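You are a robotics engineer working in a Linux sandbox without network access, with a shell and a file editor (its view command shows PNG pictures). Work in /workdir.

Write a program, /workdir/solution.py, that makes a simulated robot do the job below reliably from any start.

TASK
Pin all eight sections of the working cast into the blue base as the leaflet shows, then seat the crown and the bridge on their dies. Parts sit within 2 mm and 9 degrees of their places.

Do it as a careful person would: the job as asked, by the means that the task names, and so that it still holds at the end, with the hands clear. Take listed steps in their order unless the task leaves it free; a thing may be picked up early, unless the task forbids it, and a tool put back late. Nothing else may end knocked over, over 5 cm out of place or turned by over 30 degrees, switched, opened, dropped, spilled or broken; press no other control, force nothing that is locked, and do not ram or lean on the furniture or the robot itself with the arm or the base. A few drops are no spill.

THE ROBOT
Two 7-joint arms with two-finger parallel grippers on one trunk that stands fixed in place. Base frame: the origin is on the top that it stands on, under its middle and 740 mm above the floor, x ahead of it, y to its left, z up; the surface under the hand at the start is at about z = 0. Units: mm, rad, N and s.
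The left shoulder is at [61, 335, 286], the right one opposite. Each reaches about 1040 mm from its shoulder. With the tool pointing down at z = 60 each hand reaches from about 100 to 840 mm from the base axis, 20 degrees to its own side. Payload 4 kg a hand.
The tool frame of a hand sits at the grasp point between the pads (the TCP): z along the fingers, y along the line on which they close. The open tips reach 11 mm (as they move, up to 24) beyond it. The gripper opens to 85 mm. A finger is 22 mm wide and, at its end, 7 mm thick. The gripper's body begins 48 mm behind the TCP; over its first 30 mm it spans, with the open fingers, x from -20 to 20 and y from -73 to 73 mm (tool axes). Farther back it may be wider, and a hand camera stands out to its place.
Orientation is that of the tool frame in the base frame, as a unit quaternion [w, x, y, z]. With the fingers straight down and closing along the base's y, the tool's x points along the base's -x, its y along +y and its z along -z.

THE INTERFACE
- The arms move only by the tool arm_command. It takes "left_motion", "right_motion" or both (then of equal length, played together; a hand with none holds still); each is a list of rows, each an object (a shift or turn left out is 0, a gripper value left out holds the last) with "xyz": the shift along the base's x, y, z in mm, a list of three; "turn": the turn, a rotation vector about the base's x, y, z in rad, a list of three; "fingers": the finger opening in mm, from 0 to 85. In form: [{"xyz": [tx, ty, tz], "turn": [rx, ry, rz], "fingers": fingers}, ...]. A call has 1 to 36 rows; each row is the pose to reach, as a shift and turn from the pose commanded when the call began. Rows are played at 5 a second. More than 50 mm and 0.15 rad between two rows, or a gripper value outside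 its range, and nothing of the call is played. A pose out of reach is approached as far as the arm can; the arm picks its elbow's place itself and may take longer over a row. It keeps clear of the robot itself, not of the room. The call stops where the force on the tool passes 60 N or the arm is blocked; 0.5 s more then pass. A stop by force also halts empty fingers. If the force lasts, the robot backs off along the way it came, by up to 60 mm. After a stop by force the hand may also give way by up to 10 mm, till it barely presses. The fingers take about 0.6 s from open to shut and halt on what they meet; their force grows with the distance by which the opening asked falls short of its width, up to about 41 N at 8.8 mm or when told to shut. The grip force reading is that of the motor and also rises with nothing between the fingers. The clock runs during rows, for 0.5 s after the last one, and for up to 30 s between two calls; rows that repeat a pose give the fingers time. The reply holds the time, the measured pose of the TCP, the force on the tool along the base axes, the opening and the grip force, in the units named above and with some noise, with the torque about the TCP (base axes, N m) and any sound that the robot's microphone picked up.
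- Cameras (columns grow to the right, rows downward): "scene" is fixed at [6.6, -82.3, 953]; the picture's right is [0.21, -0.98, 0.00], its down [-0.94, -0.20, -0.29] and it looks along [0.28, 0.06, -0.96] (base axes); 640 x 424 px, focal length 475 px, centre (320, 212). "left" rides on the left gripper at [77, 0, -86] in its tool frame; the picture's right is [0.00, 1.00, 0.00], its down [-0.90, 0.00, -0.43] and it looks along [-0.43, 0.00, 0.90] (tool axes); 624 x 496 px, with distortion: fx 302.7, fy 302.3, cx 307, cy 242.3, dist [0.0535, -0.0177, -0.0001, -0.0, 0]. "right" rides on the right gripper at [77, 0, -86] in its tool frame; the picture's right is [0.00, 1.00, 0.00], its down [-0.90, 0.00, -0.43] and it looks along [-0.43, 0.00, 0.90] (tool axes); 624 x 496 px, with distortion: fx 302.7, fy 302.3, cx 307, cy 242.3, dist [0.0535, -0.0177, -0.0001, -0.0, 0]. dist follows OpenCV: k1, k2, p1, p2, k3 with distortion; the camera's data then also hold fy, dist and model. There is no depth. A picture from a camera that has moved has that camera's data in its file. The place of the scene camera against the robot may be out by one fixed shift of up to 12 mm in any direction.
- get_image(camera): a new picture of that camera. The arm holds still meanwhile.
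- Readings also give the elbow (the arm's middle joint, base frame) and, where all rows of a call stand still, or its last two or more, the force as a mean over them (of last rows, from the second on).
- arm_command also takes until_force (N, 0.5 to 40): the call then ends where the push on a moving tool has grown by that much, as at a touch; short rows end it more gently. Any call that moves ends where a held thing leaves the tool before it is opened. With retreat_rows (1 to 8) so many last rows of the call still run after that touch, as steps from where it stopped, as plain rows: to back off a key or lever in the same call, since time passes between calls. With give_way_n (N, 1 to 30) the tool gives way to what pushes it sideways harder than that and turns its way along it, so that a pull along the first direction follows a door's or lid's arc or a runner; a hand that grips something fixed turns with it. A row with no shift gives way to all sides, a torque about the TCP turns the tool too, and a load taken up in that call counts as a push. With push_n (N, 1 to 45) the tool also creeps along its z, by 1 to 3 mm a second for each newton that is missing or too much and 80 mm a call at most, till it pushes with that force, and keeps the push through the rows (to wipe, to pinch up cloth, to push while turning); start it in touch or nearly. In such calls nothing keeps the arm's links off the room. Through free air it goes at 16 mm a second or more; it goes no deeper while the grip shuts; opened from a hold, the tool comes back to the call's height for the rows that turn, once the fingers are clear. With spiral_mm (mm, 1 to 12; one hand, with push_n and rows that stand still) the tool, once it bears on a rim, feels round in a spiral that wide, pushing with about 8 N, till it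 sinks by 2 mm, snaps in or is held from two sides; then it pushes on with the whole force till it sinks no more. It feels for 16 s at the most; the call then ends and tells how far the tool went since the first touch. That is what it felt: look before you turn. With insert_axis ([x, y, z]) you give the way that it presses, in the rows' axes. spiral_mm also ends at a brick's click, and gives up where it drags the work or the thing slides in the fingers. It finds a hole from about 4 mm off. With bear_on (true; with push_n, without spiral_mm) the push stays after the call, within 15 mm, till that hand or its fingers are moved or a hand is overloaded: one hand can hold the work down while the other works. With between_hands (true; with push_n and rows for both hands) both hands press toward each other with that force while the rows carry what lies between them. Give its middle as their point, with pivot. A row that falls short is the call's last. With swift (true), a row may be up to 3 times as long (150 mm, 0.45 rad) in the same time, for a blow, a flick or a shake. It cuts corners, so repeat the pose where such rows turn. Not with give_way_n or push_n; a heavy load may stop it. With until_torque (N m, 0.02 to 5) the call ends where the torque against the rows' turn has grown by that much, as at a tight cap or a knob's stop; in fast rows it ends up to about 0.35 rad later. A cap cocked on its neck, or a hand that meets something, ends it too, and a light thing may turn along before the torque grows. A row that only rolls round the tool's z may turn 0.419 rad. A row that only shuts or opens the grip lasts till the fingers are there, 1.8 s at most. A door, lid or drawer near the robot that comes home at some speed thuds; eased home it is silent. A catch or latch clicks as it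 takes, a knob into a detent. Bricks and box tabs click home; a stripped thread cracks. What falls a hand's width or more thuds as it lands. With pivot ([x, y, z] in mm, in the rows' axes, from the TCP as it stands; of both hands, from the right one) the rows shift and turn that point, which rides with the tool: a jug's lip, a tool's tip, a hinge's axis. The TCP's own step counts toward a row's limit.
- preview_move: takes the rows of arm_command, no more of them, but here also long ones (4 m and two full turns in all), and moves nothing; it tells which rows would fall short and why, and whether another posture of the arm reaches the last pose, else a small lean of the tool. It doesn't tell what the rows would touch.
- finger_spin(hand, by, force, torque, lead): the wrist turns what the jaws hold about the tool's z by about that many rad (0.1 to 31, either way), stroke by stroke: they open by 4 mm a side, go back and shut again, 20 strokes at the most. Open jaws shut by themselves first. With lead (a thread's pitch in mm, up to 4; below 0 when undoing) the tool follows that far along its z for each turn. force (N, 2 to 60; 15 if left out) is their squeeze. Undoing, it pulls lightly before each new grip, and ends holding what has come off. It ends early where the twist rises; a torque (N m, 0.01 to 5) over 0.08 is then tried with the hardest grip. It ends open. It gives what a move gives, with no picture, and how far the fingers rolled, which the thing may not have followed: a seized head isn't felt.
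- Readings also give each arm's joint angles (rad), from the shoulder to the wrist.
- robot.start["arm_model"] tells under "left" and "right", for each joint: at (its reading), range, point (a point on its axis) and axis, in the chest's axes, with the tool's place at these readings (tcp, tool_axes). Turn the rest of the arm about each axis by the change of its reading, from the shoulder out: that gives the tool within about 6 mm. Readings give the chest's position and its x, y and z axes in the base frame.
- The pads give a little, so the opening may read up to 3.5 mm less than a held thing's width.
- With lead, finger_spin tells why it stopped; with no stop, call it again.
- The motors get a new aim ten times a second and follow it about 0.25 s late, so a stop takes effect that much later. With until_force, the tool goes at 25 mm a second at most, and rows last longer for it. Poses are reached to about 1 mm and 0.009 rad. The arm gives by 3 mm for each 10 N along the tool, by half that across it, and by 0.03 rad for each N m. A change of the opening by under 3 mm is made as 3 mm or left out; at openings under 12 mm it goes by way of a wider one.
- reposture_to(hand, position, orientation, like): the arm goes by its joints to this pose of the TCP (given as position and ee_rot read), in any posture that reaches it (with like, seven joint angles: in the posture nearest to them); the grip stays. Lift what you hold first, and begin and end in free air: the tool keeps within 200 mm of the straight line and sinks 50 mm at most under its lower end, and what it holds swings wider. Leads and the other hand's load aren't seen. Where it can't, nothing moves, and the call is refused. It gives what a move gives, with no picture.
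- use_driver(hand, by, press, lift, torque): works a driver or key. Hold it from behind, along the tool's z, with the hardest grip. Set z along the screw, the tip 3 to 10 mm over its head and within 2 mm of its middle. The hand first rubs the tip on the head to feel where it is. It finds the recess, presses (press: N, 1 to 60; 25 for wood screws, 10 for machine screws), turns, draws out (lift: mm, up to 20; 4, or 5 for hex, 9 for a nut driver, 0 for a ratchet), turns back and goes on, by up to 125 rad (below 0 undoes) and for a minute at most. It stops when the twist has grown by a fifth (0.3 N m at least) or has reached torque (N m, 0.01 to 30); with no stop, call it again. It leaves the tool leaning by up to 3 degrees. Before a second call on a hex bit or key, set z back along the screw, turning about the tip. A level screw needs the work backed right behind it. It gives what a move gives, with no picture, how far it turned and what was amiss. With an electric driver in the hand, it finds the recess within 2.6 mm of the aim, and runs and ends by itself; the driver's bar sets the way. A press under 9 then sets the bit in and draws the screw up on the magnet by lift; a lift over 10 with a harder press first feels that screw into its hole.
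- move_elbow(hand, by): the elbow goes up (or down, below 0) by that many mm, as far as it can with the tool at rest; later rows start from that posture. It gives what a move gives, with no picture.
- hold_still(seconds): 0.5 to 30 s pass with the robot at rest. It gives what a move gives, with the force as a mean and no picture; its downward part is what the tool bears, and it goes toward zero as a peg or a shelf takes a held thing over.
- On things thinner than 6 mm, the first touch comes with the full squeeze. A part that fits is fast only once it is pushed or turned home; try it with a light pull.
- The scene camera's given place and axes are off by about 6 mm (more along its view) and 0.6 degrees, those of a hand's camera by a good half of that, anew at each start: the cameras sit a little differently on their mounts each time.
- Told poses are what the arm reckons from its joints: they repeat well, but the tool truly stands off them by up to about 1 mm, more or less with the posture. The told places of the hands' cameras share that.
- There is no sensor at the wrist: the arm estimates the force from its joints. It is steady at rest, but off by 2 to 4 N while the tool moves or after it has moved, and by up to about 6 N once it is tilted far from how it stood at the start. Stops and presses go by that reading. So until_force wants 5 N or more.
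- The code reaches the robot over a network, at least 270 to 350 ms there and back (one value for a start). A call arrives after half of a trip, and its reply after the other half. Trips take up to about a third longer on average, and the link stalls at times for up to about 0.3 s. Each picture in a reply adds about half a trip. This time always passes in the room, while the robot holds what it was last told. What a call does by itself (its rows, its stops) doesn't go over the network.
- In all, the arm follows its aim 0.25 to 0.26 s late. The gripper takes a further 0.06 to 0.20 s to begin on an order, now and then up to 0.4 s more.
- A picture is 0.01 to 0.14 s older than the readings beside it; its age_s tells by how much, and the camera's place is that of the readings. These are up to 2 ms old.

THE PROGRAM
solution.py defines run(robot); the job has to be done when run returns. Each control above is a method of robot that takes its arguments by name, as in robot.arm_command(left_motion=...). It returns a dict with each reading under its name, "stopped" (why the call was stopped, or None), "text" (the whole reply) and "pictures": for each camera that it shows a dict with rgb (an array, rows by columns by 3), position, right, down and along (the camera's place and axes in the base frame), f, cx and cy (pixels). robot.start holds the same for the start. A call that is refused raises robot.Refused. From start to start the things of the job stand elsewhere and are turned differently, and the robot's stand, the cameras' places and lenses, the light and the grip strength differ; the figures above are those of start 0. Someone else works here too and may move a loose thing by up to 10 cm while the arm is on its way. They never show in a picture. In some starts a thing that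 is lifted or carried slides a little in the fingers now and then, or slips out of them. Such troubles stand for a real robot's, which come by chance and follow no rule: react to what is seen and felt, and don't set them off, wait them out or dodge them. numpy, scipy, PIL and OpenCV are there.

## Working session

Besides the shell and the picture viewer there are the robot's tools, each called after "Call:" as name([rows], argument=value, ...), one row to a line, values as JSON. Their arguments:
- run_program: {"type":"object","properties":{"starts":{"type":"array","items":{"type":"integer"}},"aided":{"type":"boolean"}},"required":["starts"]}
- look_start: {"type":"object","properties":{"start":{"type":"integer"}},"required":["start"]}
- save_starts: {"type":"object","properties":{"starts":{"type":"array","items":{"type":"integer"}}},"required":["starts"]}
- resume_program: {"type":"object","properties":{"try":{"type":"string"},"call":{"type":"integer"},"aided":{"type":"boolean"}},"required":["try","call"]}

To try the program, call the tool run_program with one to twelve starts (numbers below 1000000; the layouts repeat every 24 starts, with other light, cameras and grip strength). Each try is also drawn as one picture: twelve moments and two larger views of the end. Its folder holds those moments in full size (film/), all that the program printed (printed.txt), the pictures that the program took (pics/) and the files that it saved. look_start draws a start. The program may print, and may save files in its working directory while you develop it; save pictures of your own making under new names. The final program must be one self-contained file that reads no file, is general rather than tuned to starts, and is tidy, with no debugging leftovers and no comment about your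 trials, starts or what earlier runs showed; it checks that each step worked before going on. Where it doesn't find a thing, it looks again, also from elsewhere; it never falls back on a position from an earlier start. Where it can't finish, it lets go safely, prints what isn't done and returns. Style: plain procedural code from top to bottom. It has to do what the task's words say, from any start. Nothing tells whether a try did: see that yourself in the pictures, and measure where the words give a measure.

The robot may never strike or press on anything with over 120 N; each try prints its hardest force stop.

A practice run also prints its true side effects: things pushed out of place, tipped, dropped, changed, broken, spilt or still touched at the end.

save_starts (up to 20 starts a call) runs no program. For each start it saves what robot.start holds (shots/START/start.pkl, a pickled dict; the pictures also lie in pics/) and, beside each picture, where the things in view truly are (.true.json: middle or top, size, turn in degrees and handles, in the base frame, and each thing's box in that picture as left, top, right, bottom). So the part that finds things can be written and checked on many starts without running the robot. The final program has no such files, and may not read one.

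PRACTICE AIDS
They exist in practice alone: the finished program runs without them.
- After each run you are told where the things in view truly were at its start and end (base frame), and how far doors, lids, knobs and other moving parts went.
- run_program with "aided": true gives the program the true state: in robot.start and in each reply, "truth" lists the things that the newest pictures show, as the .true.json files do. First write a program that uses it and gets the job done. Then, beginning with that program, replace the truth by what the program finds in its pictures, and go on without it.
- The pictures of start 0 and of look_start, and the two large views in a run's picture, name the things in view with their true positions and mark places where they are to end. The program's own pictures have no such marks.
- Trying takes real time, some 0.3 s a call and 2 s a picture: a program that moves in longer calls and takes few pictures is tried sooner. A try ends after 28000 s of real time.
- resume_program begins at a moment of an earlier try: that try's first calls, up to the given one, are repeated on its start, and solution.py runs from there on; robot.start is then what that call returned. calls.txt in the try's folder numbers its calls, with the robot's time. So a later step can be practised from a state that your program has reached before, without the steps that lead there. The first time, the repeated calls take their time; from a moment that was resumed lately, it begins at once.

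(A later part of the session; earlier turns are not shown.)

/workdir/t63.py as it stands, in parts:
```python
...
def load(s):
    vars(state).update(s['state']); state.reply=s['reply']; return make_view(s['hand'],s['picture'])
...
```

View /workdir/v/sheet118.png

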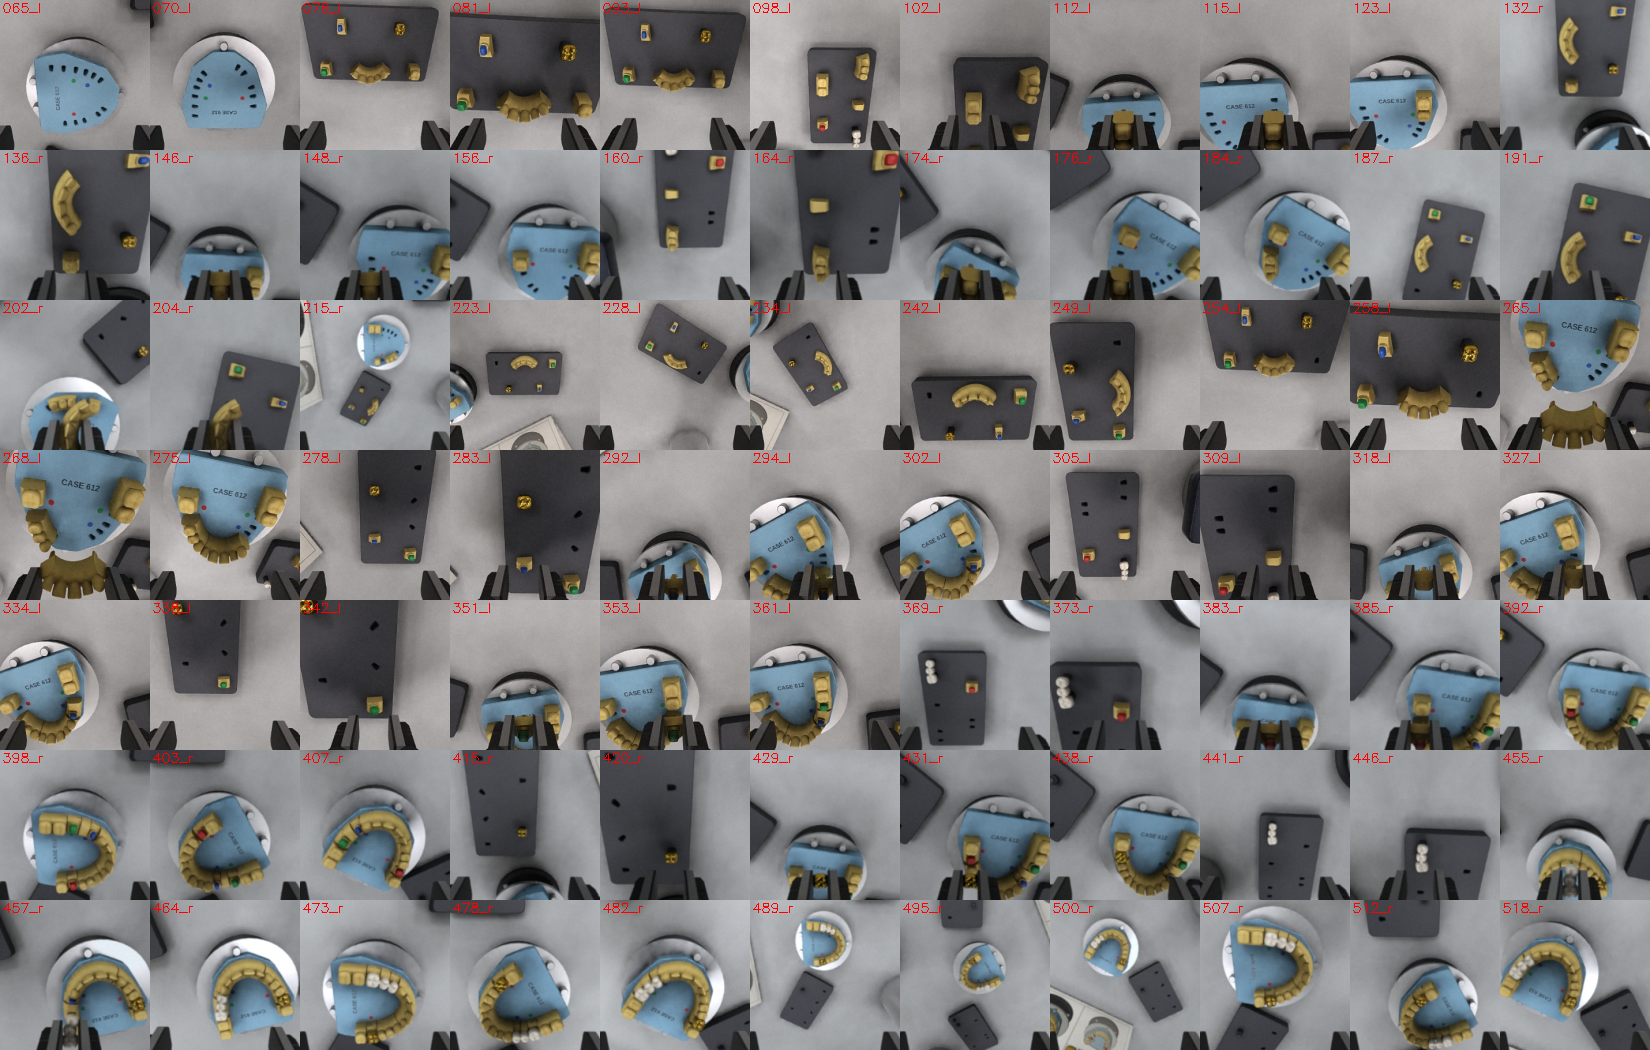

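View /workdir/v/sheet121.png

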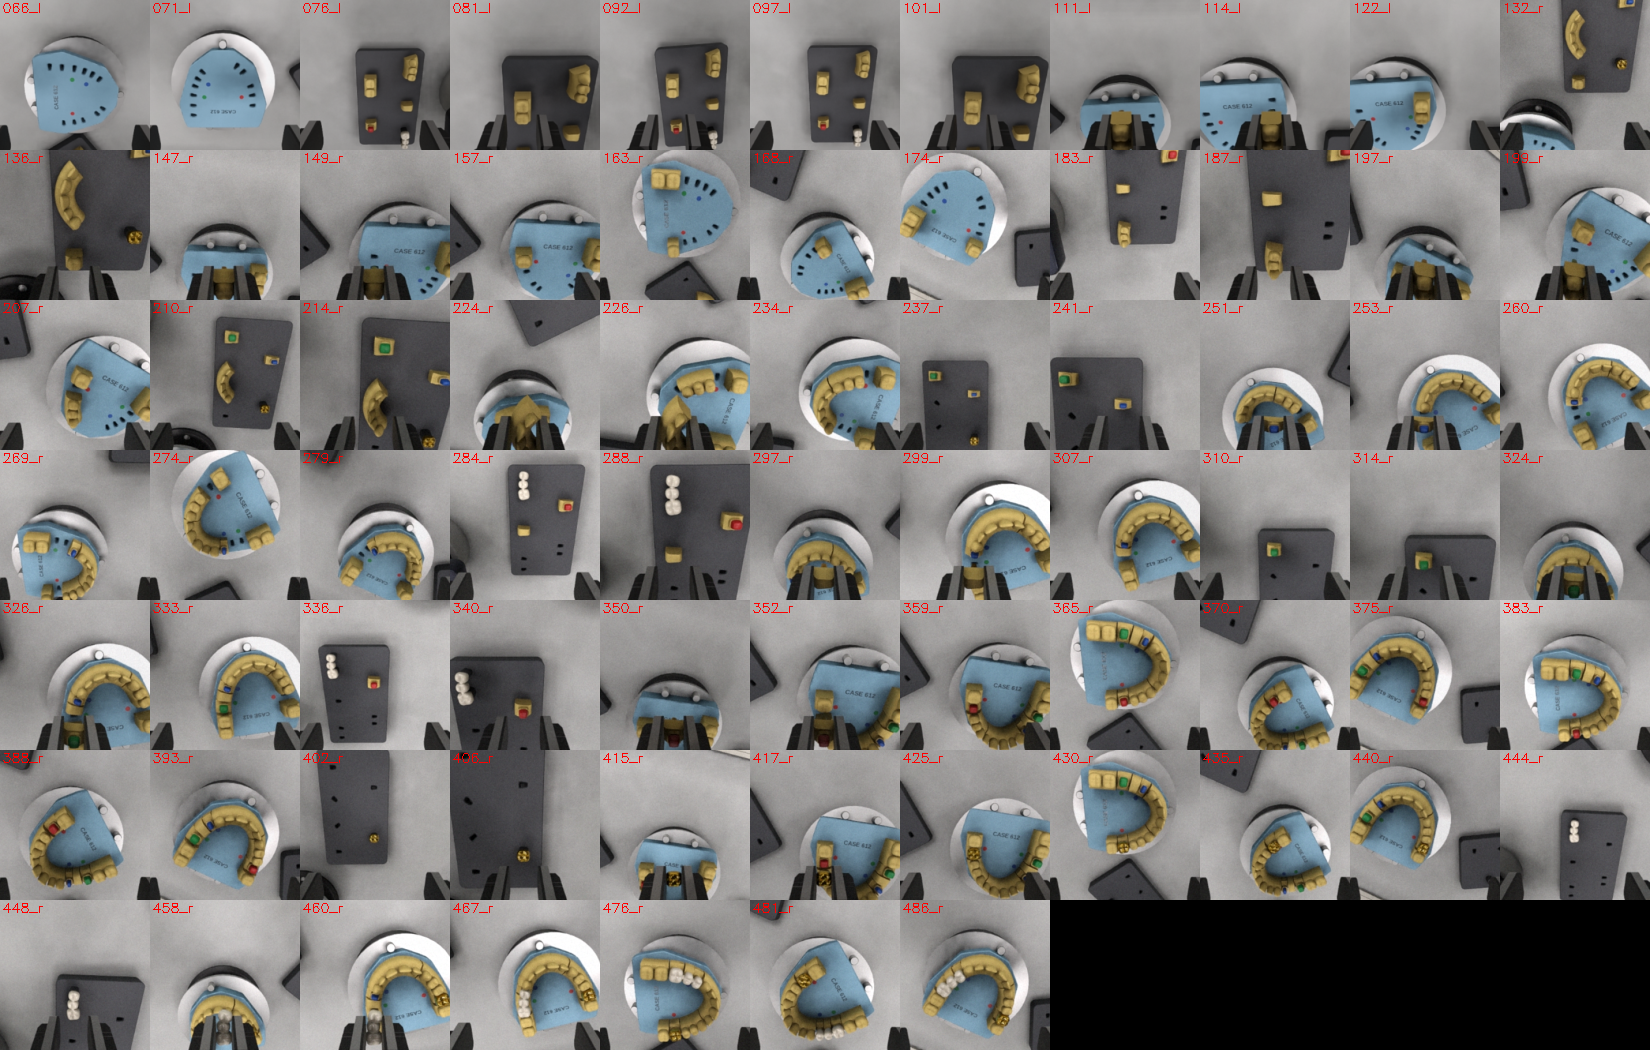

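View /workdir/v/sheet114.png

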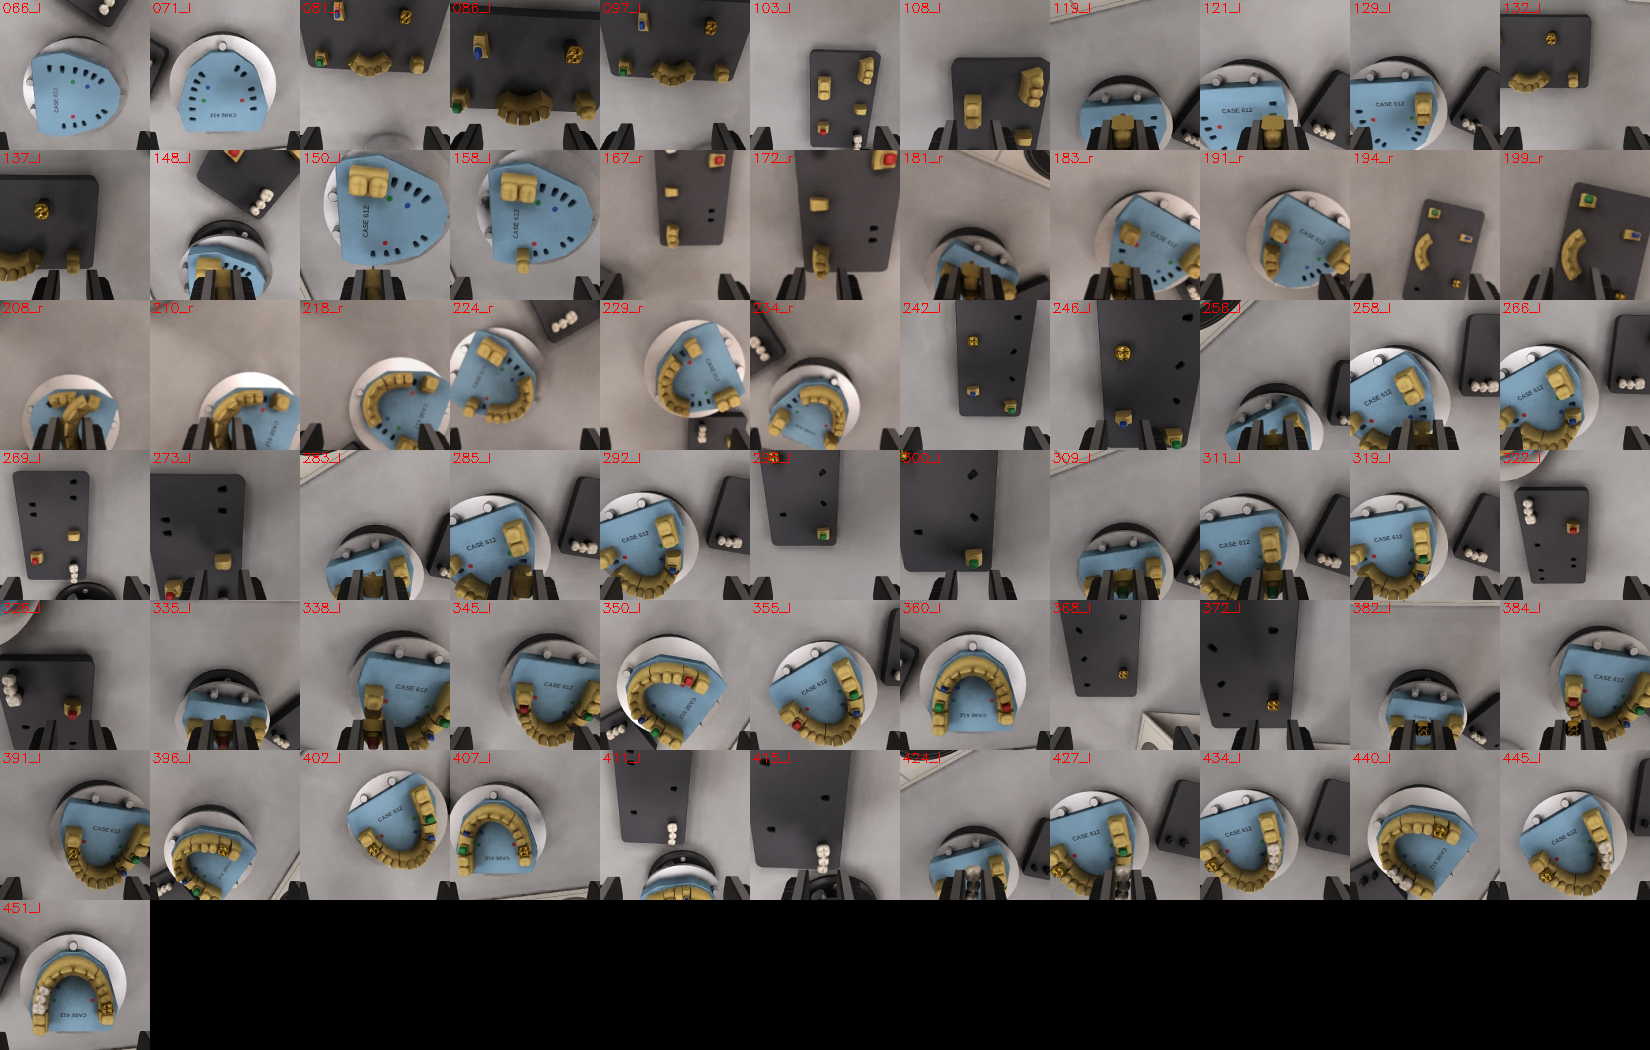

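```bash
cd /workdir; python - <<'EOF'
import glob,numpy as np,cv2
from PIL import Image
F=[glob.glob(f'runs/038_start118/pics/{n}_*.png')[0] for n in (191,202,204,215,223,242)]
T=[np.array(Image.open(f).convert('RGB')) for f in F]
Image.fromarray(np.vstack([np.hstack(T[:3]),np.hstack(T[3:])])).save('v/s118.png')
import json
for f in F: print(f[-14:],np.round(json.load(open(f[:-4]+'.json'))['position']))
EOF
grep -n get_image runs/038_start118/calls.txt | sed -n 32,40p; sed -n 168,200p runs/038_start118/calls.txt | tr '\n' ';'
```

```text
/191_right.png [272. 373. 189.]
/202_right.png [239. 232. 244.]
/204_right.png [276. 386. 200.]
/215_right.png [270. 146. 436.]
s/223_left.png [204. 402. 341.]
s/242_left.png [202. 404. 201.]
156:156 358.9 s get_image
159:159 364.8 s get_image
163:163 371.7 s get_image
173:173 386.9 s get_image
175:175 390.8 s get_image
185:185 414.0 s get_image
192:192 429.7 s get_image
197:197 438.1 s get_image
202:202 446.4 s get_image
168 380.1 s arm_command;169 383.4 s arm_command;170 384.9 s arm_command;171 385.3 s preview_move;172 386.6 s arm_command;173 386.9 s get_image;174 390.4 s arm_command;175 390.8 s get_image;176 397.1 s arm_command;177 399.1 s arm_command;178 400.4 s arm_command;179 402.1 s arm_command;180 402.5 s preview_move;181 407.5 s arm_command;182 410.8 s arm_command;183 412.4 s arm_command;184 413.7 s arm_command;185 414.0 s get_image;186 421.2 s reposture_to;187 424.2 s reposture_to;188 424.5 s preview_move;189 426.8 s arm_command;190 428.1 s arm_command;191 429.4 s arm_command;192 429.7 s get_image;193 430.3 s preview_move;194 435.4 s arm_command;195 436.4 s arm_command;196 437.7 s arm_command;197 438.1 s get_image;198 438.6 s preview_move;199 443.7 s arm_command;200 444.8 s arm_command;
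```

View /workdir/v/s118.png

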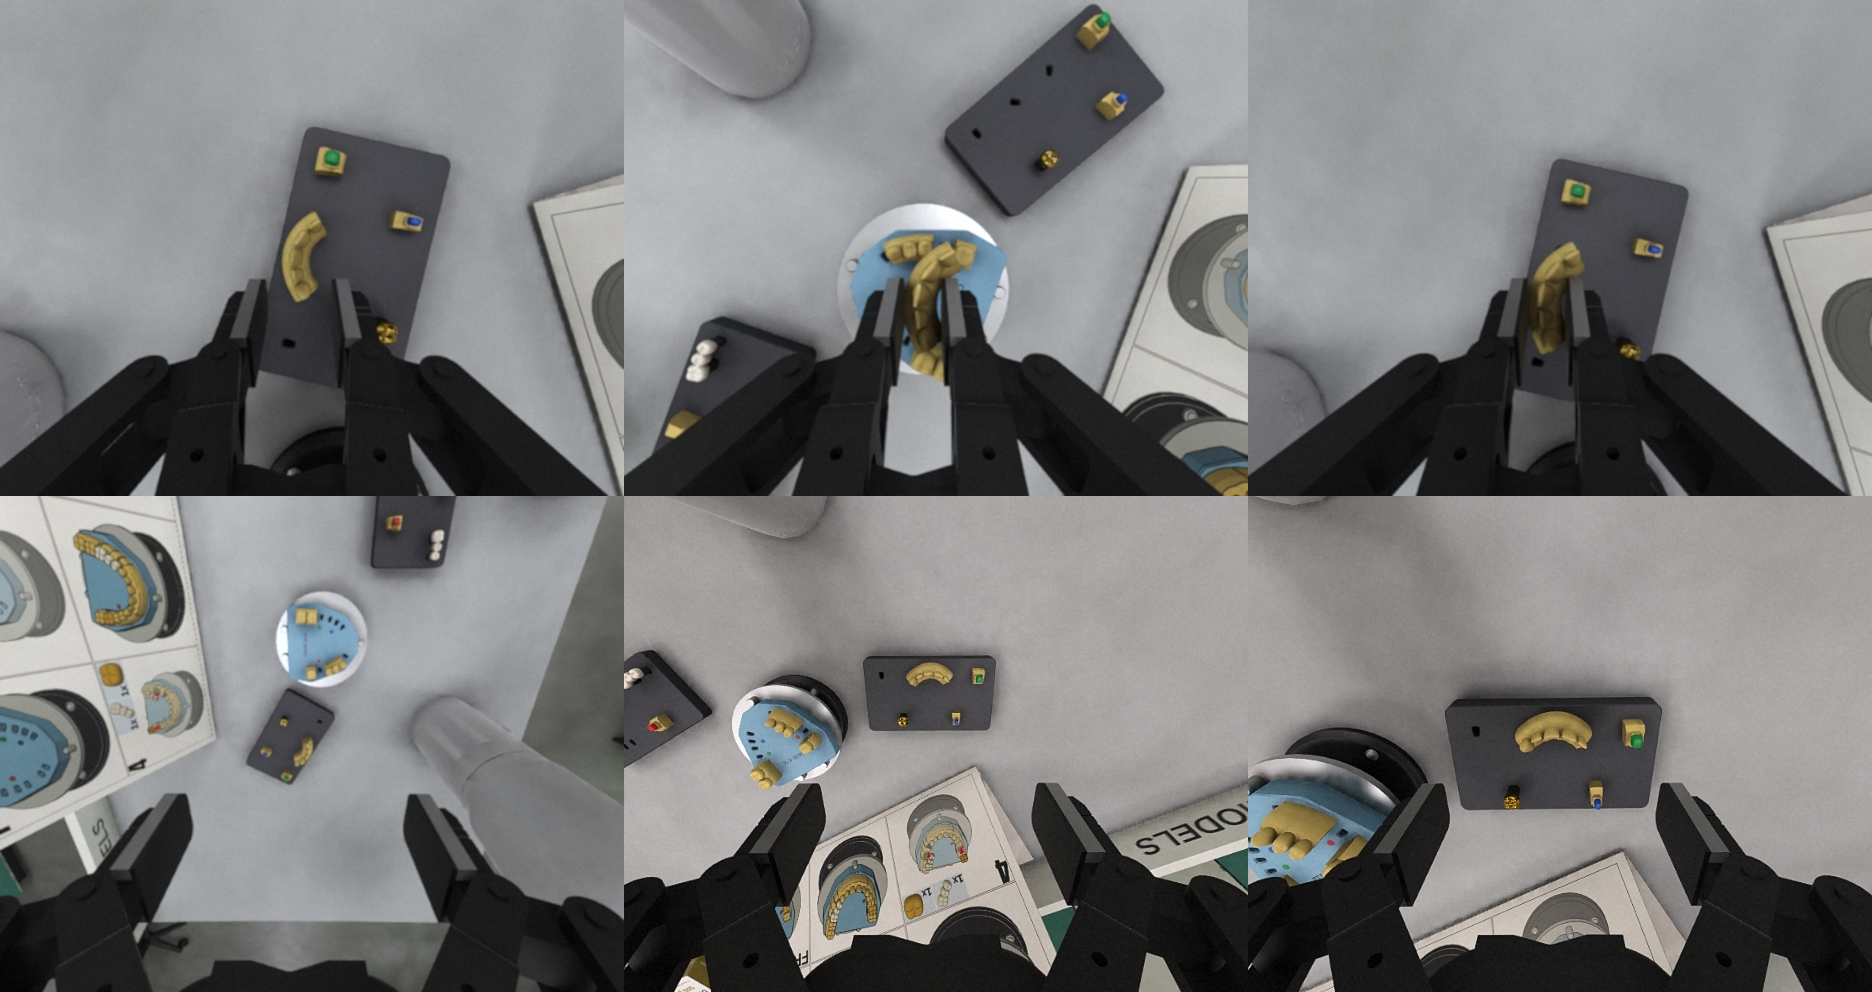

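```bash
cd /workdir; for d in runs/03[3-7]_start*; do [ -f $d/log.txt ] && awk -v d=$d '/===== incisor/{f=1;next} /=====/{f=0} f&&/plan /{p=$0; getline; n++; w=p; sub(/.*\] /,"",w); split(p,a," "); pl=pl" | "a[3]" "a[4]" w="w; want=1} f&&want&&/ held /{pl=pl" gap "g; want=0} f&&/ gap /{s=$0; sub(/.* gap /,"",s); split(s,b," "); g=b[1]} END{print d, pl}' $d/log.txt; done | cut -c1-200
```

```text
runs/033_start100 
runs/033_start89  | 2.84 left w=19.2 0.0 | 5.25 left w=26.9 0.0 | 5.85 right w=26.9 0.0 | 5.85 right w=26.9 0.0 | 7.63 left w=49.3 8.4 gap 49.2
runs/033_start90  | 5.77 right w=19.4 0.0 | 5.77 right w=19.4 0.0 | 5.77 right w=19.4 0.0 | 5.77 right w=19.4 0.0 | 5.8 left w=49.3 8.4 | 6.37 right w=19.4 0.0 | 6.14 left w=49.3 8.4 | 6.37 right w=19
runs/033_start91  | 2.74 left w=19.2 0.0 gap 18.5
runs/033_start92  | 2.74 right w=19.2 0.0 gap 18.4
runs/033_start93 
runs/033_start94  | 3.83 right w=19.2 0.0 | 5.76 left w=19.4 5.6000000000000005 | 5.63 left w=19.4 5.6000000000000005 gap 19.2 | 5.36 right w=19.2 0.0 | 5.51 left w=49.3 8.4 gap 49.3
runs/033_start95  | 3.34 left w=19.2 0.0 | 3.68 left w=49.3 0.0 | 7.78 right w=49.3 8.4 gap 49.1 | 3.56 left w=19.2 0.0 gap 18.5
runs/033_start96  | 3.34 right w=19.2 0.0 | 8.36 left w=49.3 8.4 | 3.47 left w=49.3 0.0 | 3.45 left w=49.3 0.0 | 7.43 left w=49.3 8.4 gap 49.2
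runs/033_start97  | 2.89 right w=19.2 0.0 | 2.89 right w=19.2 0.0 gap 18.5
runs/033_start98  | 2.74 left w=19.2 0.0
runs/033_start99  | 2.74 left w=19.2 0.0 | 3.7 left w=49.3 0.0 | 7.89 left w=49.3 8.4 gap 49.3 | 2.74 left w=19.2 0.0 gap 18.4
runs/034_start84 
runs/035_start90 
runs/036_start97 
runs/037_start101  | 2.74 left w=19.2 0.0 gap 18.5
runs/037_start102  | 3.17 left w=19.2 0.0 gap 18.5
runs/037_start103  | 2.74 left w=19.2 0.0 gap 18.5
runs/037_start104  | 2.74 left w=19.2 0.0 gap 18.5
runs/037_start105  | 2.74 left w=19.2 0.0 gap 18.5 | 2.74 left w=19.2 0.0 gap 18.5
runs/037_start106  | 3.34 left w=19.2 0.0 gap 18.3
runs/037_start107  | 3.34 left w=19.2 0.0 gap 18.4
runs/037_start108  | 3.34 left w=19.2 0.0 gap 18.4
runs/037_start109  | 2.74 left w=19.2 0.0 gap 18.5
runs/037_start110  | 2.74 left w=19.2 0.0 gap 18.4
runs/037_start111  | 3.34 left w=19.2 0.0 gap 18.0
runs/037_start112  | 2.74 left w=19.2 0.0 gap 17.9
```

```bash
cd /workdir; awk '/===== incisor/{f=1} /===== blue/{f=0} f' runs/037_start105/log.txt | cut -c1-170 | head -60
```

```text
 399.9 ===== incisor section
 399.9 plan 2.74 left [ 0.  0. -1.] [ 0.38 -4.41 25.83] 19.2 0.0
 399.9 preview ok
 408.2     mv l [141.   23.1 143.9] [-0.4 -0.1  0.1] F [-1.4, -2.0, 0.7] gap 85.3 0.1  
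 409.5     mv l [140.9  22.9 143.8] [-0.4 -0.3 -0.1] F [-1.4, -2.0, 0.8] gap 70.5 0.1  
 409.5     pic 35
 409.5 locate left holder [ 0.64 -0.41  0.  ] 0.25 0.76 0.76
 411.9     mv l [140.9  22.9 143.8] [-0.4 -0.3 -0.1] F [-1.4, -2.0, 0.8] gap 27.6 0.0  
 413.1     mv l [141.1  22.7 138.7] [ 0.4  0.  -0.2] F [-0.9, -1.6, -0.9] gap 27.6 0.0  
 416.4     mv l [140.4  22.7  79.6] [-0.3  0.  -0.2] F [-0.9, -0.5, 1.2] gap 27.6 0.1  
 416.4     pic 36
 416.4 locate left holder [-0.46  0.09  0.  ] 0.09 0.65 0.64
 418.5     mv l [140.7  23.1  75.1] [-0.2  0.1  0.3] F [-0.8, -2.2, 1.8] gap 27.6 0.1  
 420.7     mv l [140.7  22.8  44.1] [-0.2 -0.2  0.3] F [-2.3, -2.0, 0.3] gap 27.6 0.0  
 421.9     mv l [140.8  22.7  44.3] [-0.1 -0.3  0.5] F [-2.3, -1.6, -0.5] gap 21.6 0.1  
 427.8     mv l [140.8  22.7  44.3] [-0.1 -0.3  0.5] F [-2.3, -1.7, -0.4] gap 18.5 4.7  
 429.4     mv l [140.9  22.8  59.8] [-0.  -0.2 -0. ] F [-3.7, -0.3, 0.2] gap 18.5 4.6  
 433.0     mv l [ 219.9 -204.4  132.5] [ 0.1 -0.1  0.2] F [-0.6, -1.8, 0.1] gap 18.5 5.0  
 433.0 preview ok
 434.8     mv l [ 259.6 -240.4  132. ] [-0.4  0.2 -0.4] F [0.1, -1.6, 1.2] gap 18.5 4.5  
 434.8     pic 37
 434.8 held [ 1.54  0.   -0.01] [-0.   -2.7   0.04] 0.27
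 434.8 preview ok
 437.9     mv l [ 276.4 -192.8  132.6] [0.6 0.4 0.3] F [0.1, 0.4, 0.3] gap 18.5 4.8  
 445.8     mv l [ 275.9 -194.4   98.6] [ 0.1 -1.2  3.5] F [-0.1, -0.4, 5.5] gap 18.5 4.9  
 447.0     mv l [ 275.5 -193.7  100.3] [-0.3 -0.5  0.2] F [0.5, 0.2, -0.1] gap 18.5 5.1  
 449.5     mv l [ 276.  -193.1   98.4] [0.2 0.1 3.3] F [0.8, 1.3, 5.3] gap 18.5 4.6  
 449.5 felt [-1.5 -1.7]
 451.1     mv l [ 259.5 -240.9  132.1] [-0.4 -0.3 -0.2] F [-0.7, -0.1, 0.5] gap 18.5 4.8  
 451.1 held [-0.31  0.01  0.  ] [ 0.01 -0.1  -0.27] 0.3
 453.0     mv l [ 218.9 -200.6  116.9] [0.  0.6 0.4] F [-0.7, -0.9, 0.7] gap 18.5 4.4  
 453.0     pic 38
 454.8     mv l [ 219.  -200.9  112.9] [ 0.1  0.1 -0.6] F [-0.8, -1.3, 1.5] gap 18.5 4.6  
 460.1     mv l [ 218.2 -201.6   97.6] [-0.7 -0.6 13.1] F [-2.5, -0.9, 1.6] gap 18.7 20.0 TOUCH 
 460.1 LEFT incisor section [0.45 0.  ] 11.1 [ 0.55 -0.87 11.11]
 461.7     mv l [ 219.3 -200.4  130.5] [0.4 0.6 0. ] F [-1.1, -0.6, -0.4] gap 18.7 19.8  
 462.9     mv l [ 219.2 -200.5  130.5] [0.3 0.1 0. ] F [-1.1, -0.5, -0.4] gap 18.7 19.1  
 462.9 preview ok
 464.7     mv l [ 258.  -231.6  130.6] [-0.   0.5  0.1] F [-2.6, -0.6, 0.9] gap 18.7 19.7  
 464.7     pic 39
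 464.7 held [-0.2   0.12 -0.  ] [ 0.01  0.07 -0.18] 0.22
 467.1     mv l [ 219.3 -201.3  116.6] [ 0.1 -0.   0.1] F [-1.0, -2.5, 0.6] gap 18.7 19.5  
 467.1     pic 40
 469.0     mv l [ 219.5 -201.9  113.6] [0.1 0.2 0.1] F [-0.3, -2.3, 0.6] gap 18.7 19.9  
 474.3     mv l [ 219.5 -202.8   97.5] [ 0.1 -0.7 13. ] F [-1.0, -1.3, 0.4] gap 18.7 19.6 TOUCH 
 474.3 LEFT incisor section [1.05 0.  ] 11.0 [ 0.71  0.06 11.  ]
 475.9     mv l [ 219.5 -201.7  131. ] [0.1 0.4 0.5] F [-0.9, -1.5, 0.9] gap 18.7 19.4  
 477.2     mv l [ 219.4 -201.6  130.7] [ 0.2 -0.6  0.2] F [-0.9, -1.4, 1.0] gap 18.7 19.8  
 477.2 preview ok
 478.9     mv l [ 258.2 -232.8  129.9] [-0.2  0.  -0.7] F [-0.4, -0.6, -0.1] gap 18.7 19.4  
 478.9     pic 41
 478.9 held [-0.19  0.06 -0.  ] [ 0.01  0.01 -0.18] 0.22
 478.9 preview ok
 482.1     mv l [ 277.9 -195.   129.8] [-0.4  0.  -0.6] F [-2.1, -1.4, 1.5] gap 18.7 19.8  
 490.1     mv l [ 278.3 -195.7   97.6] [-0.  -0.7  5.1] F [-1.1, -0.8, 1.8] gap 18.7 20.0 TOUCH 
 491.3     mv l [ 277.8 -195.3  102.6] [-0.5 -0.3  0. ] F [-2.3, 0.0, 2.4] gap 18.7 19.4  
 495.5     mv l [ 278.5 -195.5   97.6] [ 0.2 -0.5  5.1] F [-2.4, -1.8, 1.5] gap 18.7 19.9 TOUCH 
 495.5 felt [0.1 0.1]
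 497.1     mv l [ 258.4 -232.7  129.8] [ 0.1  0.1 -0.6] F [-1.8, 0.4, 0.9] gap 18.7 19.9  
 497.1 held [-0.08  0.01  0.  ] [ 0.   -0.01 -0.19] 0.23
```

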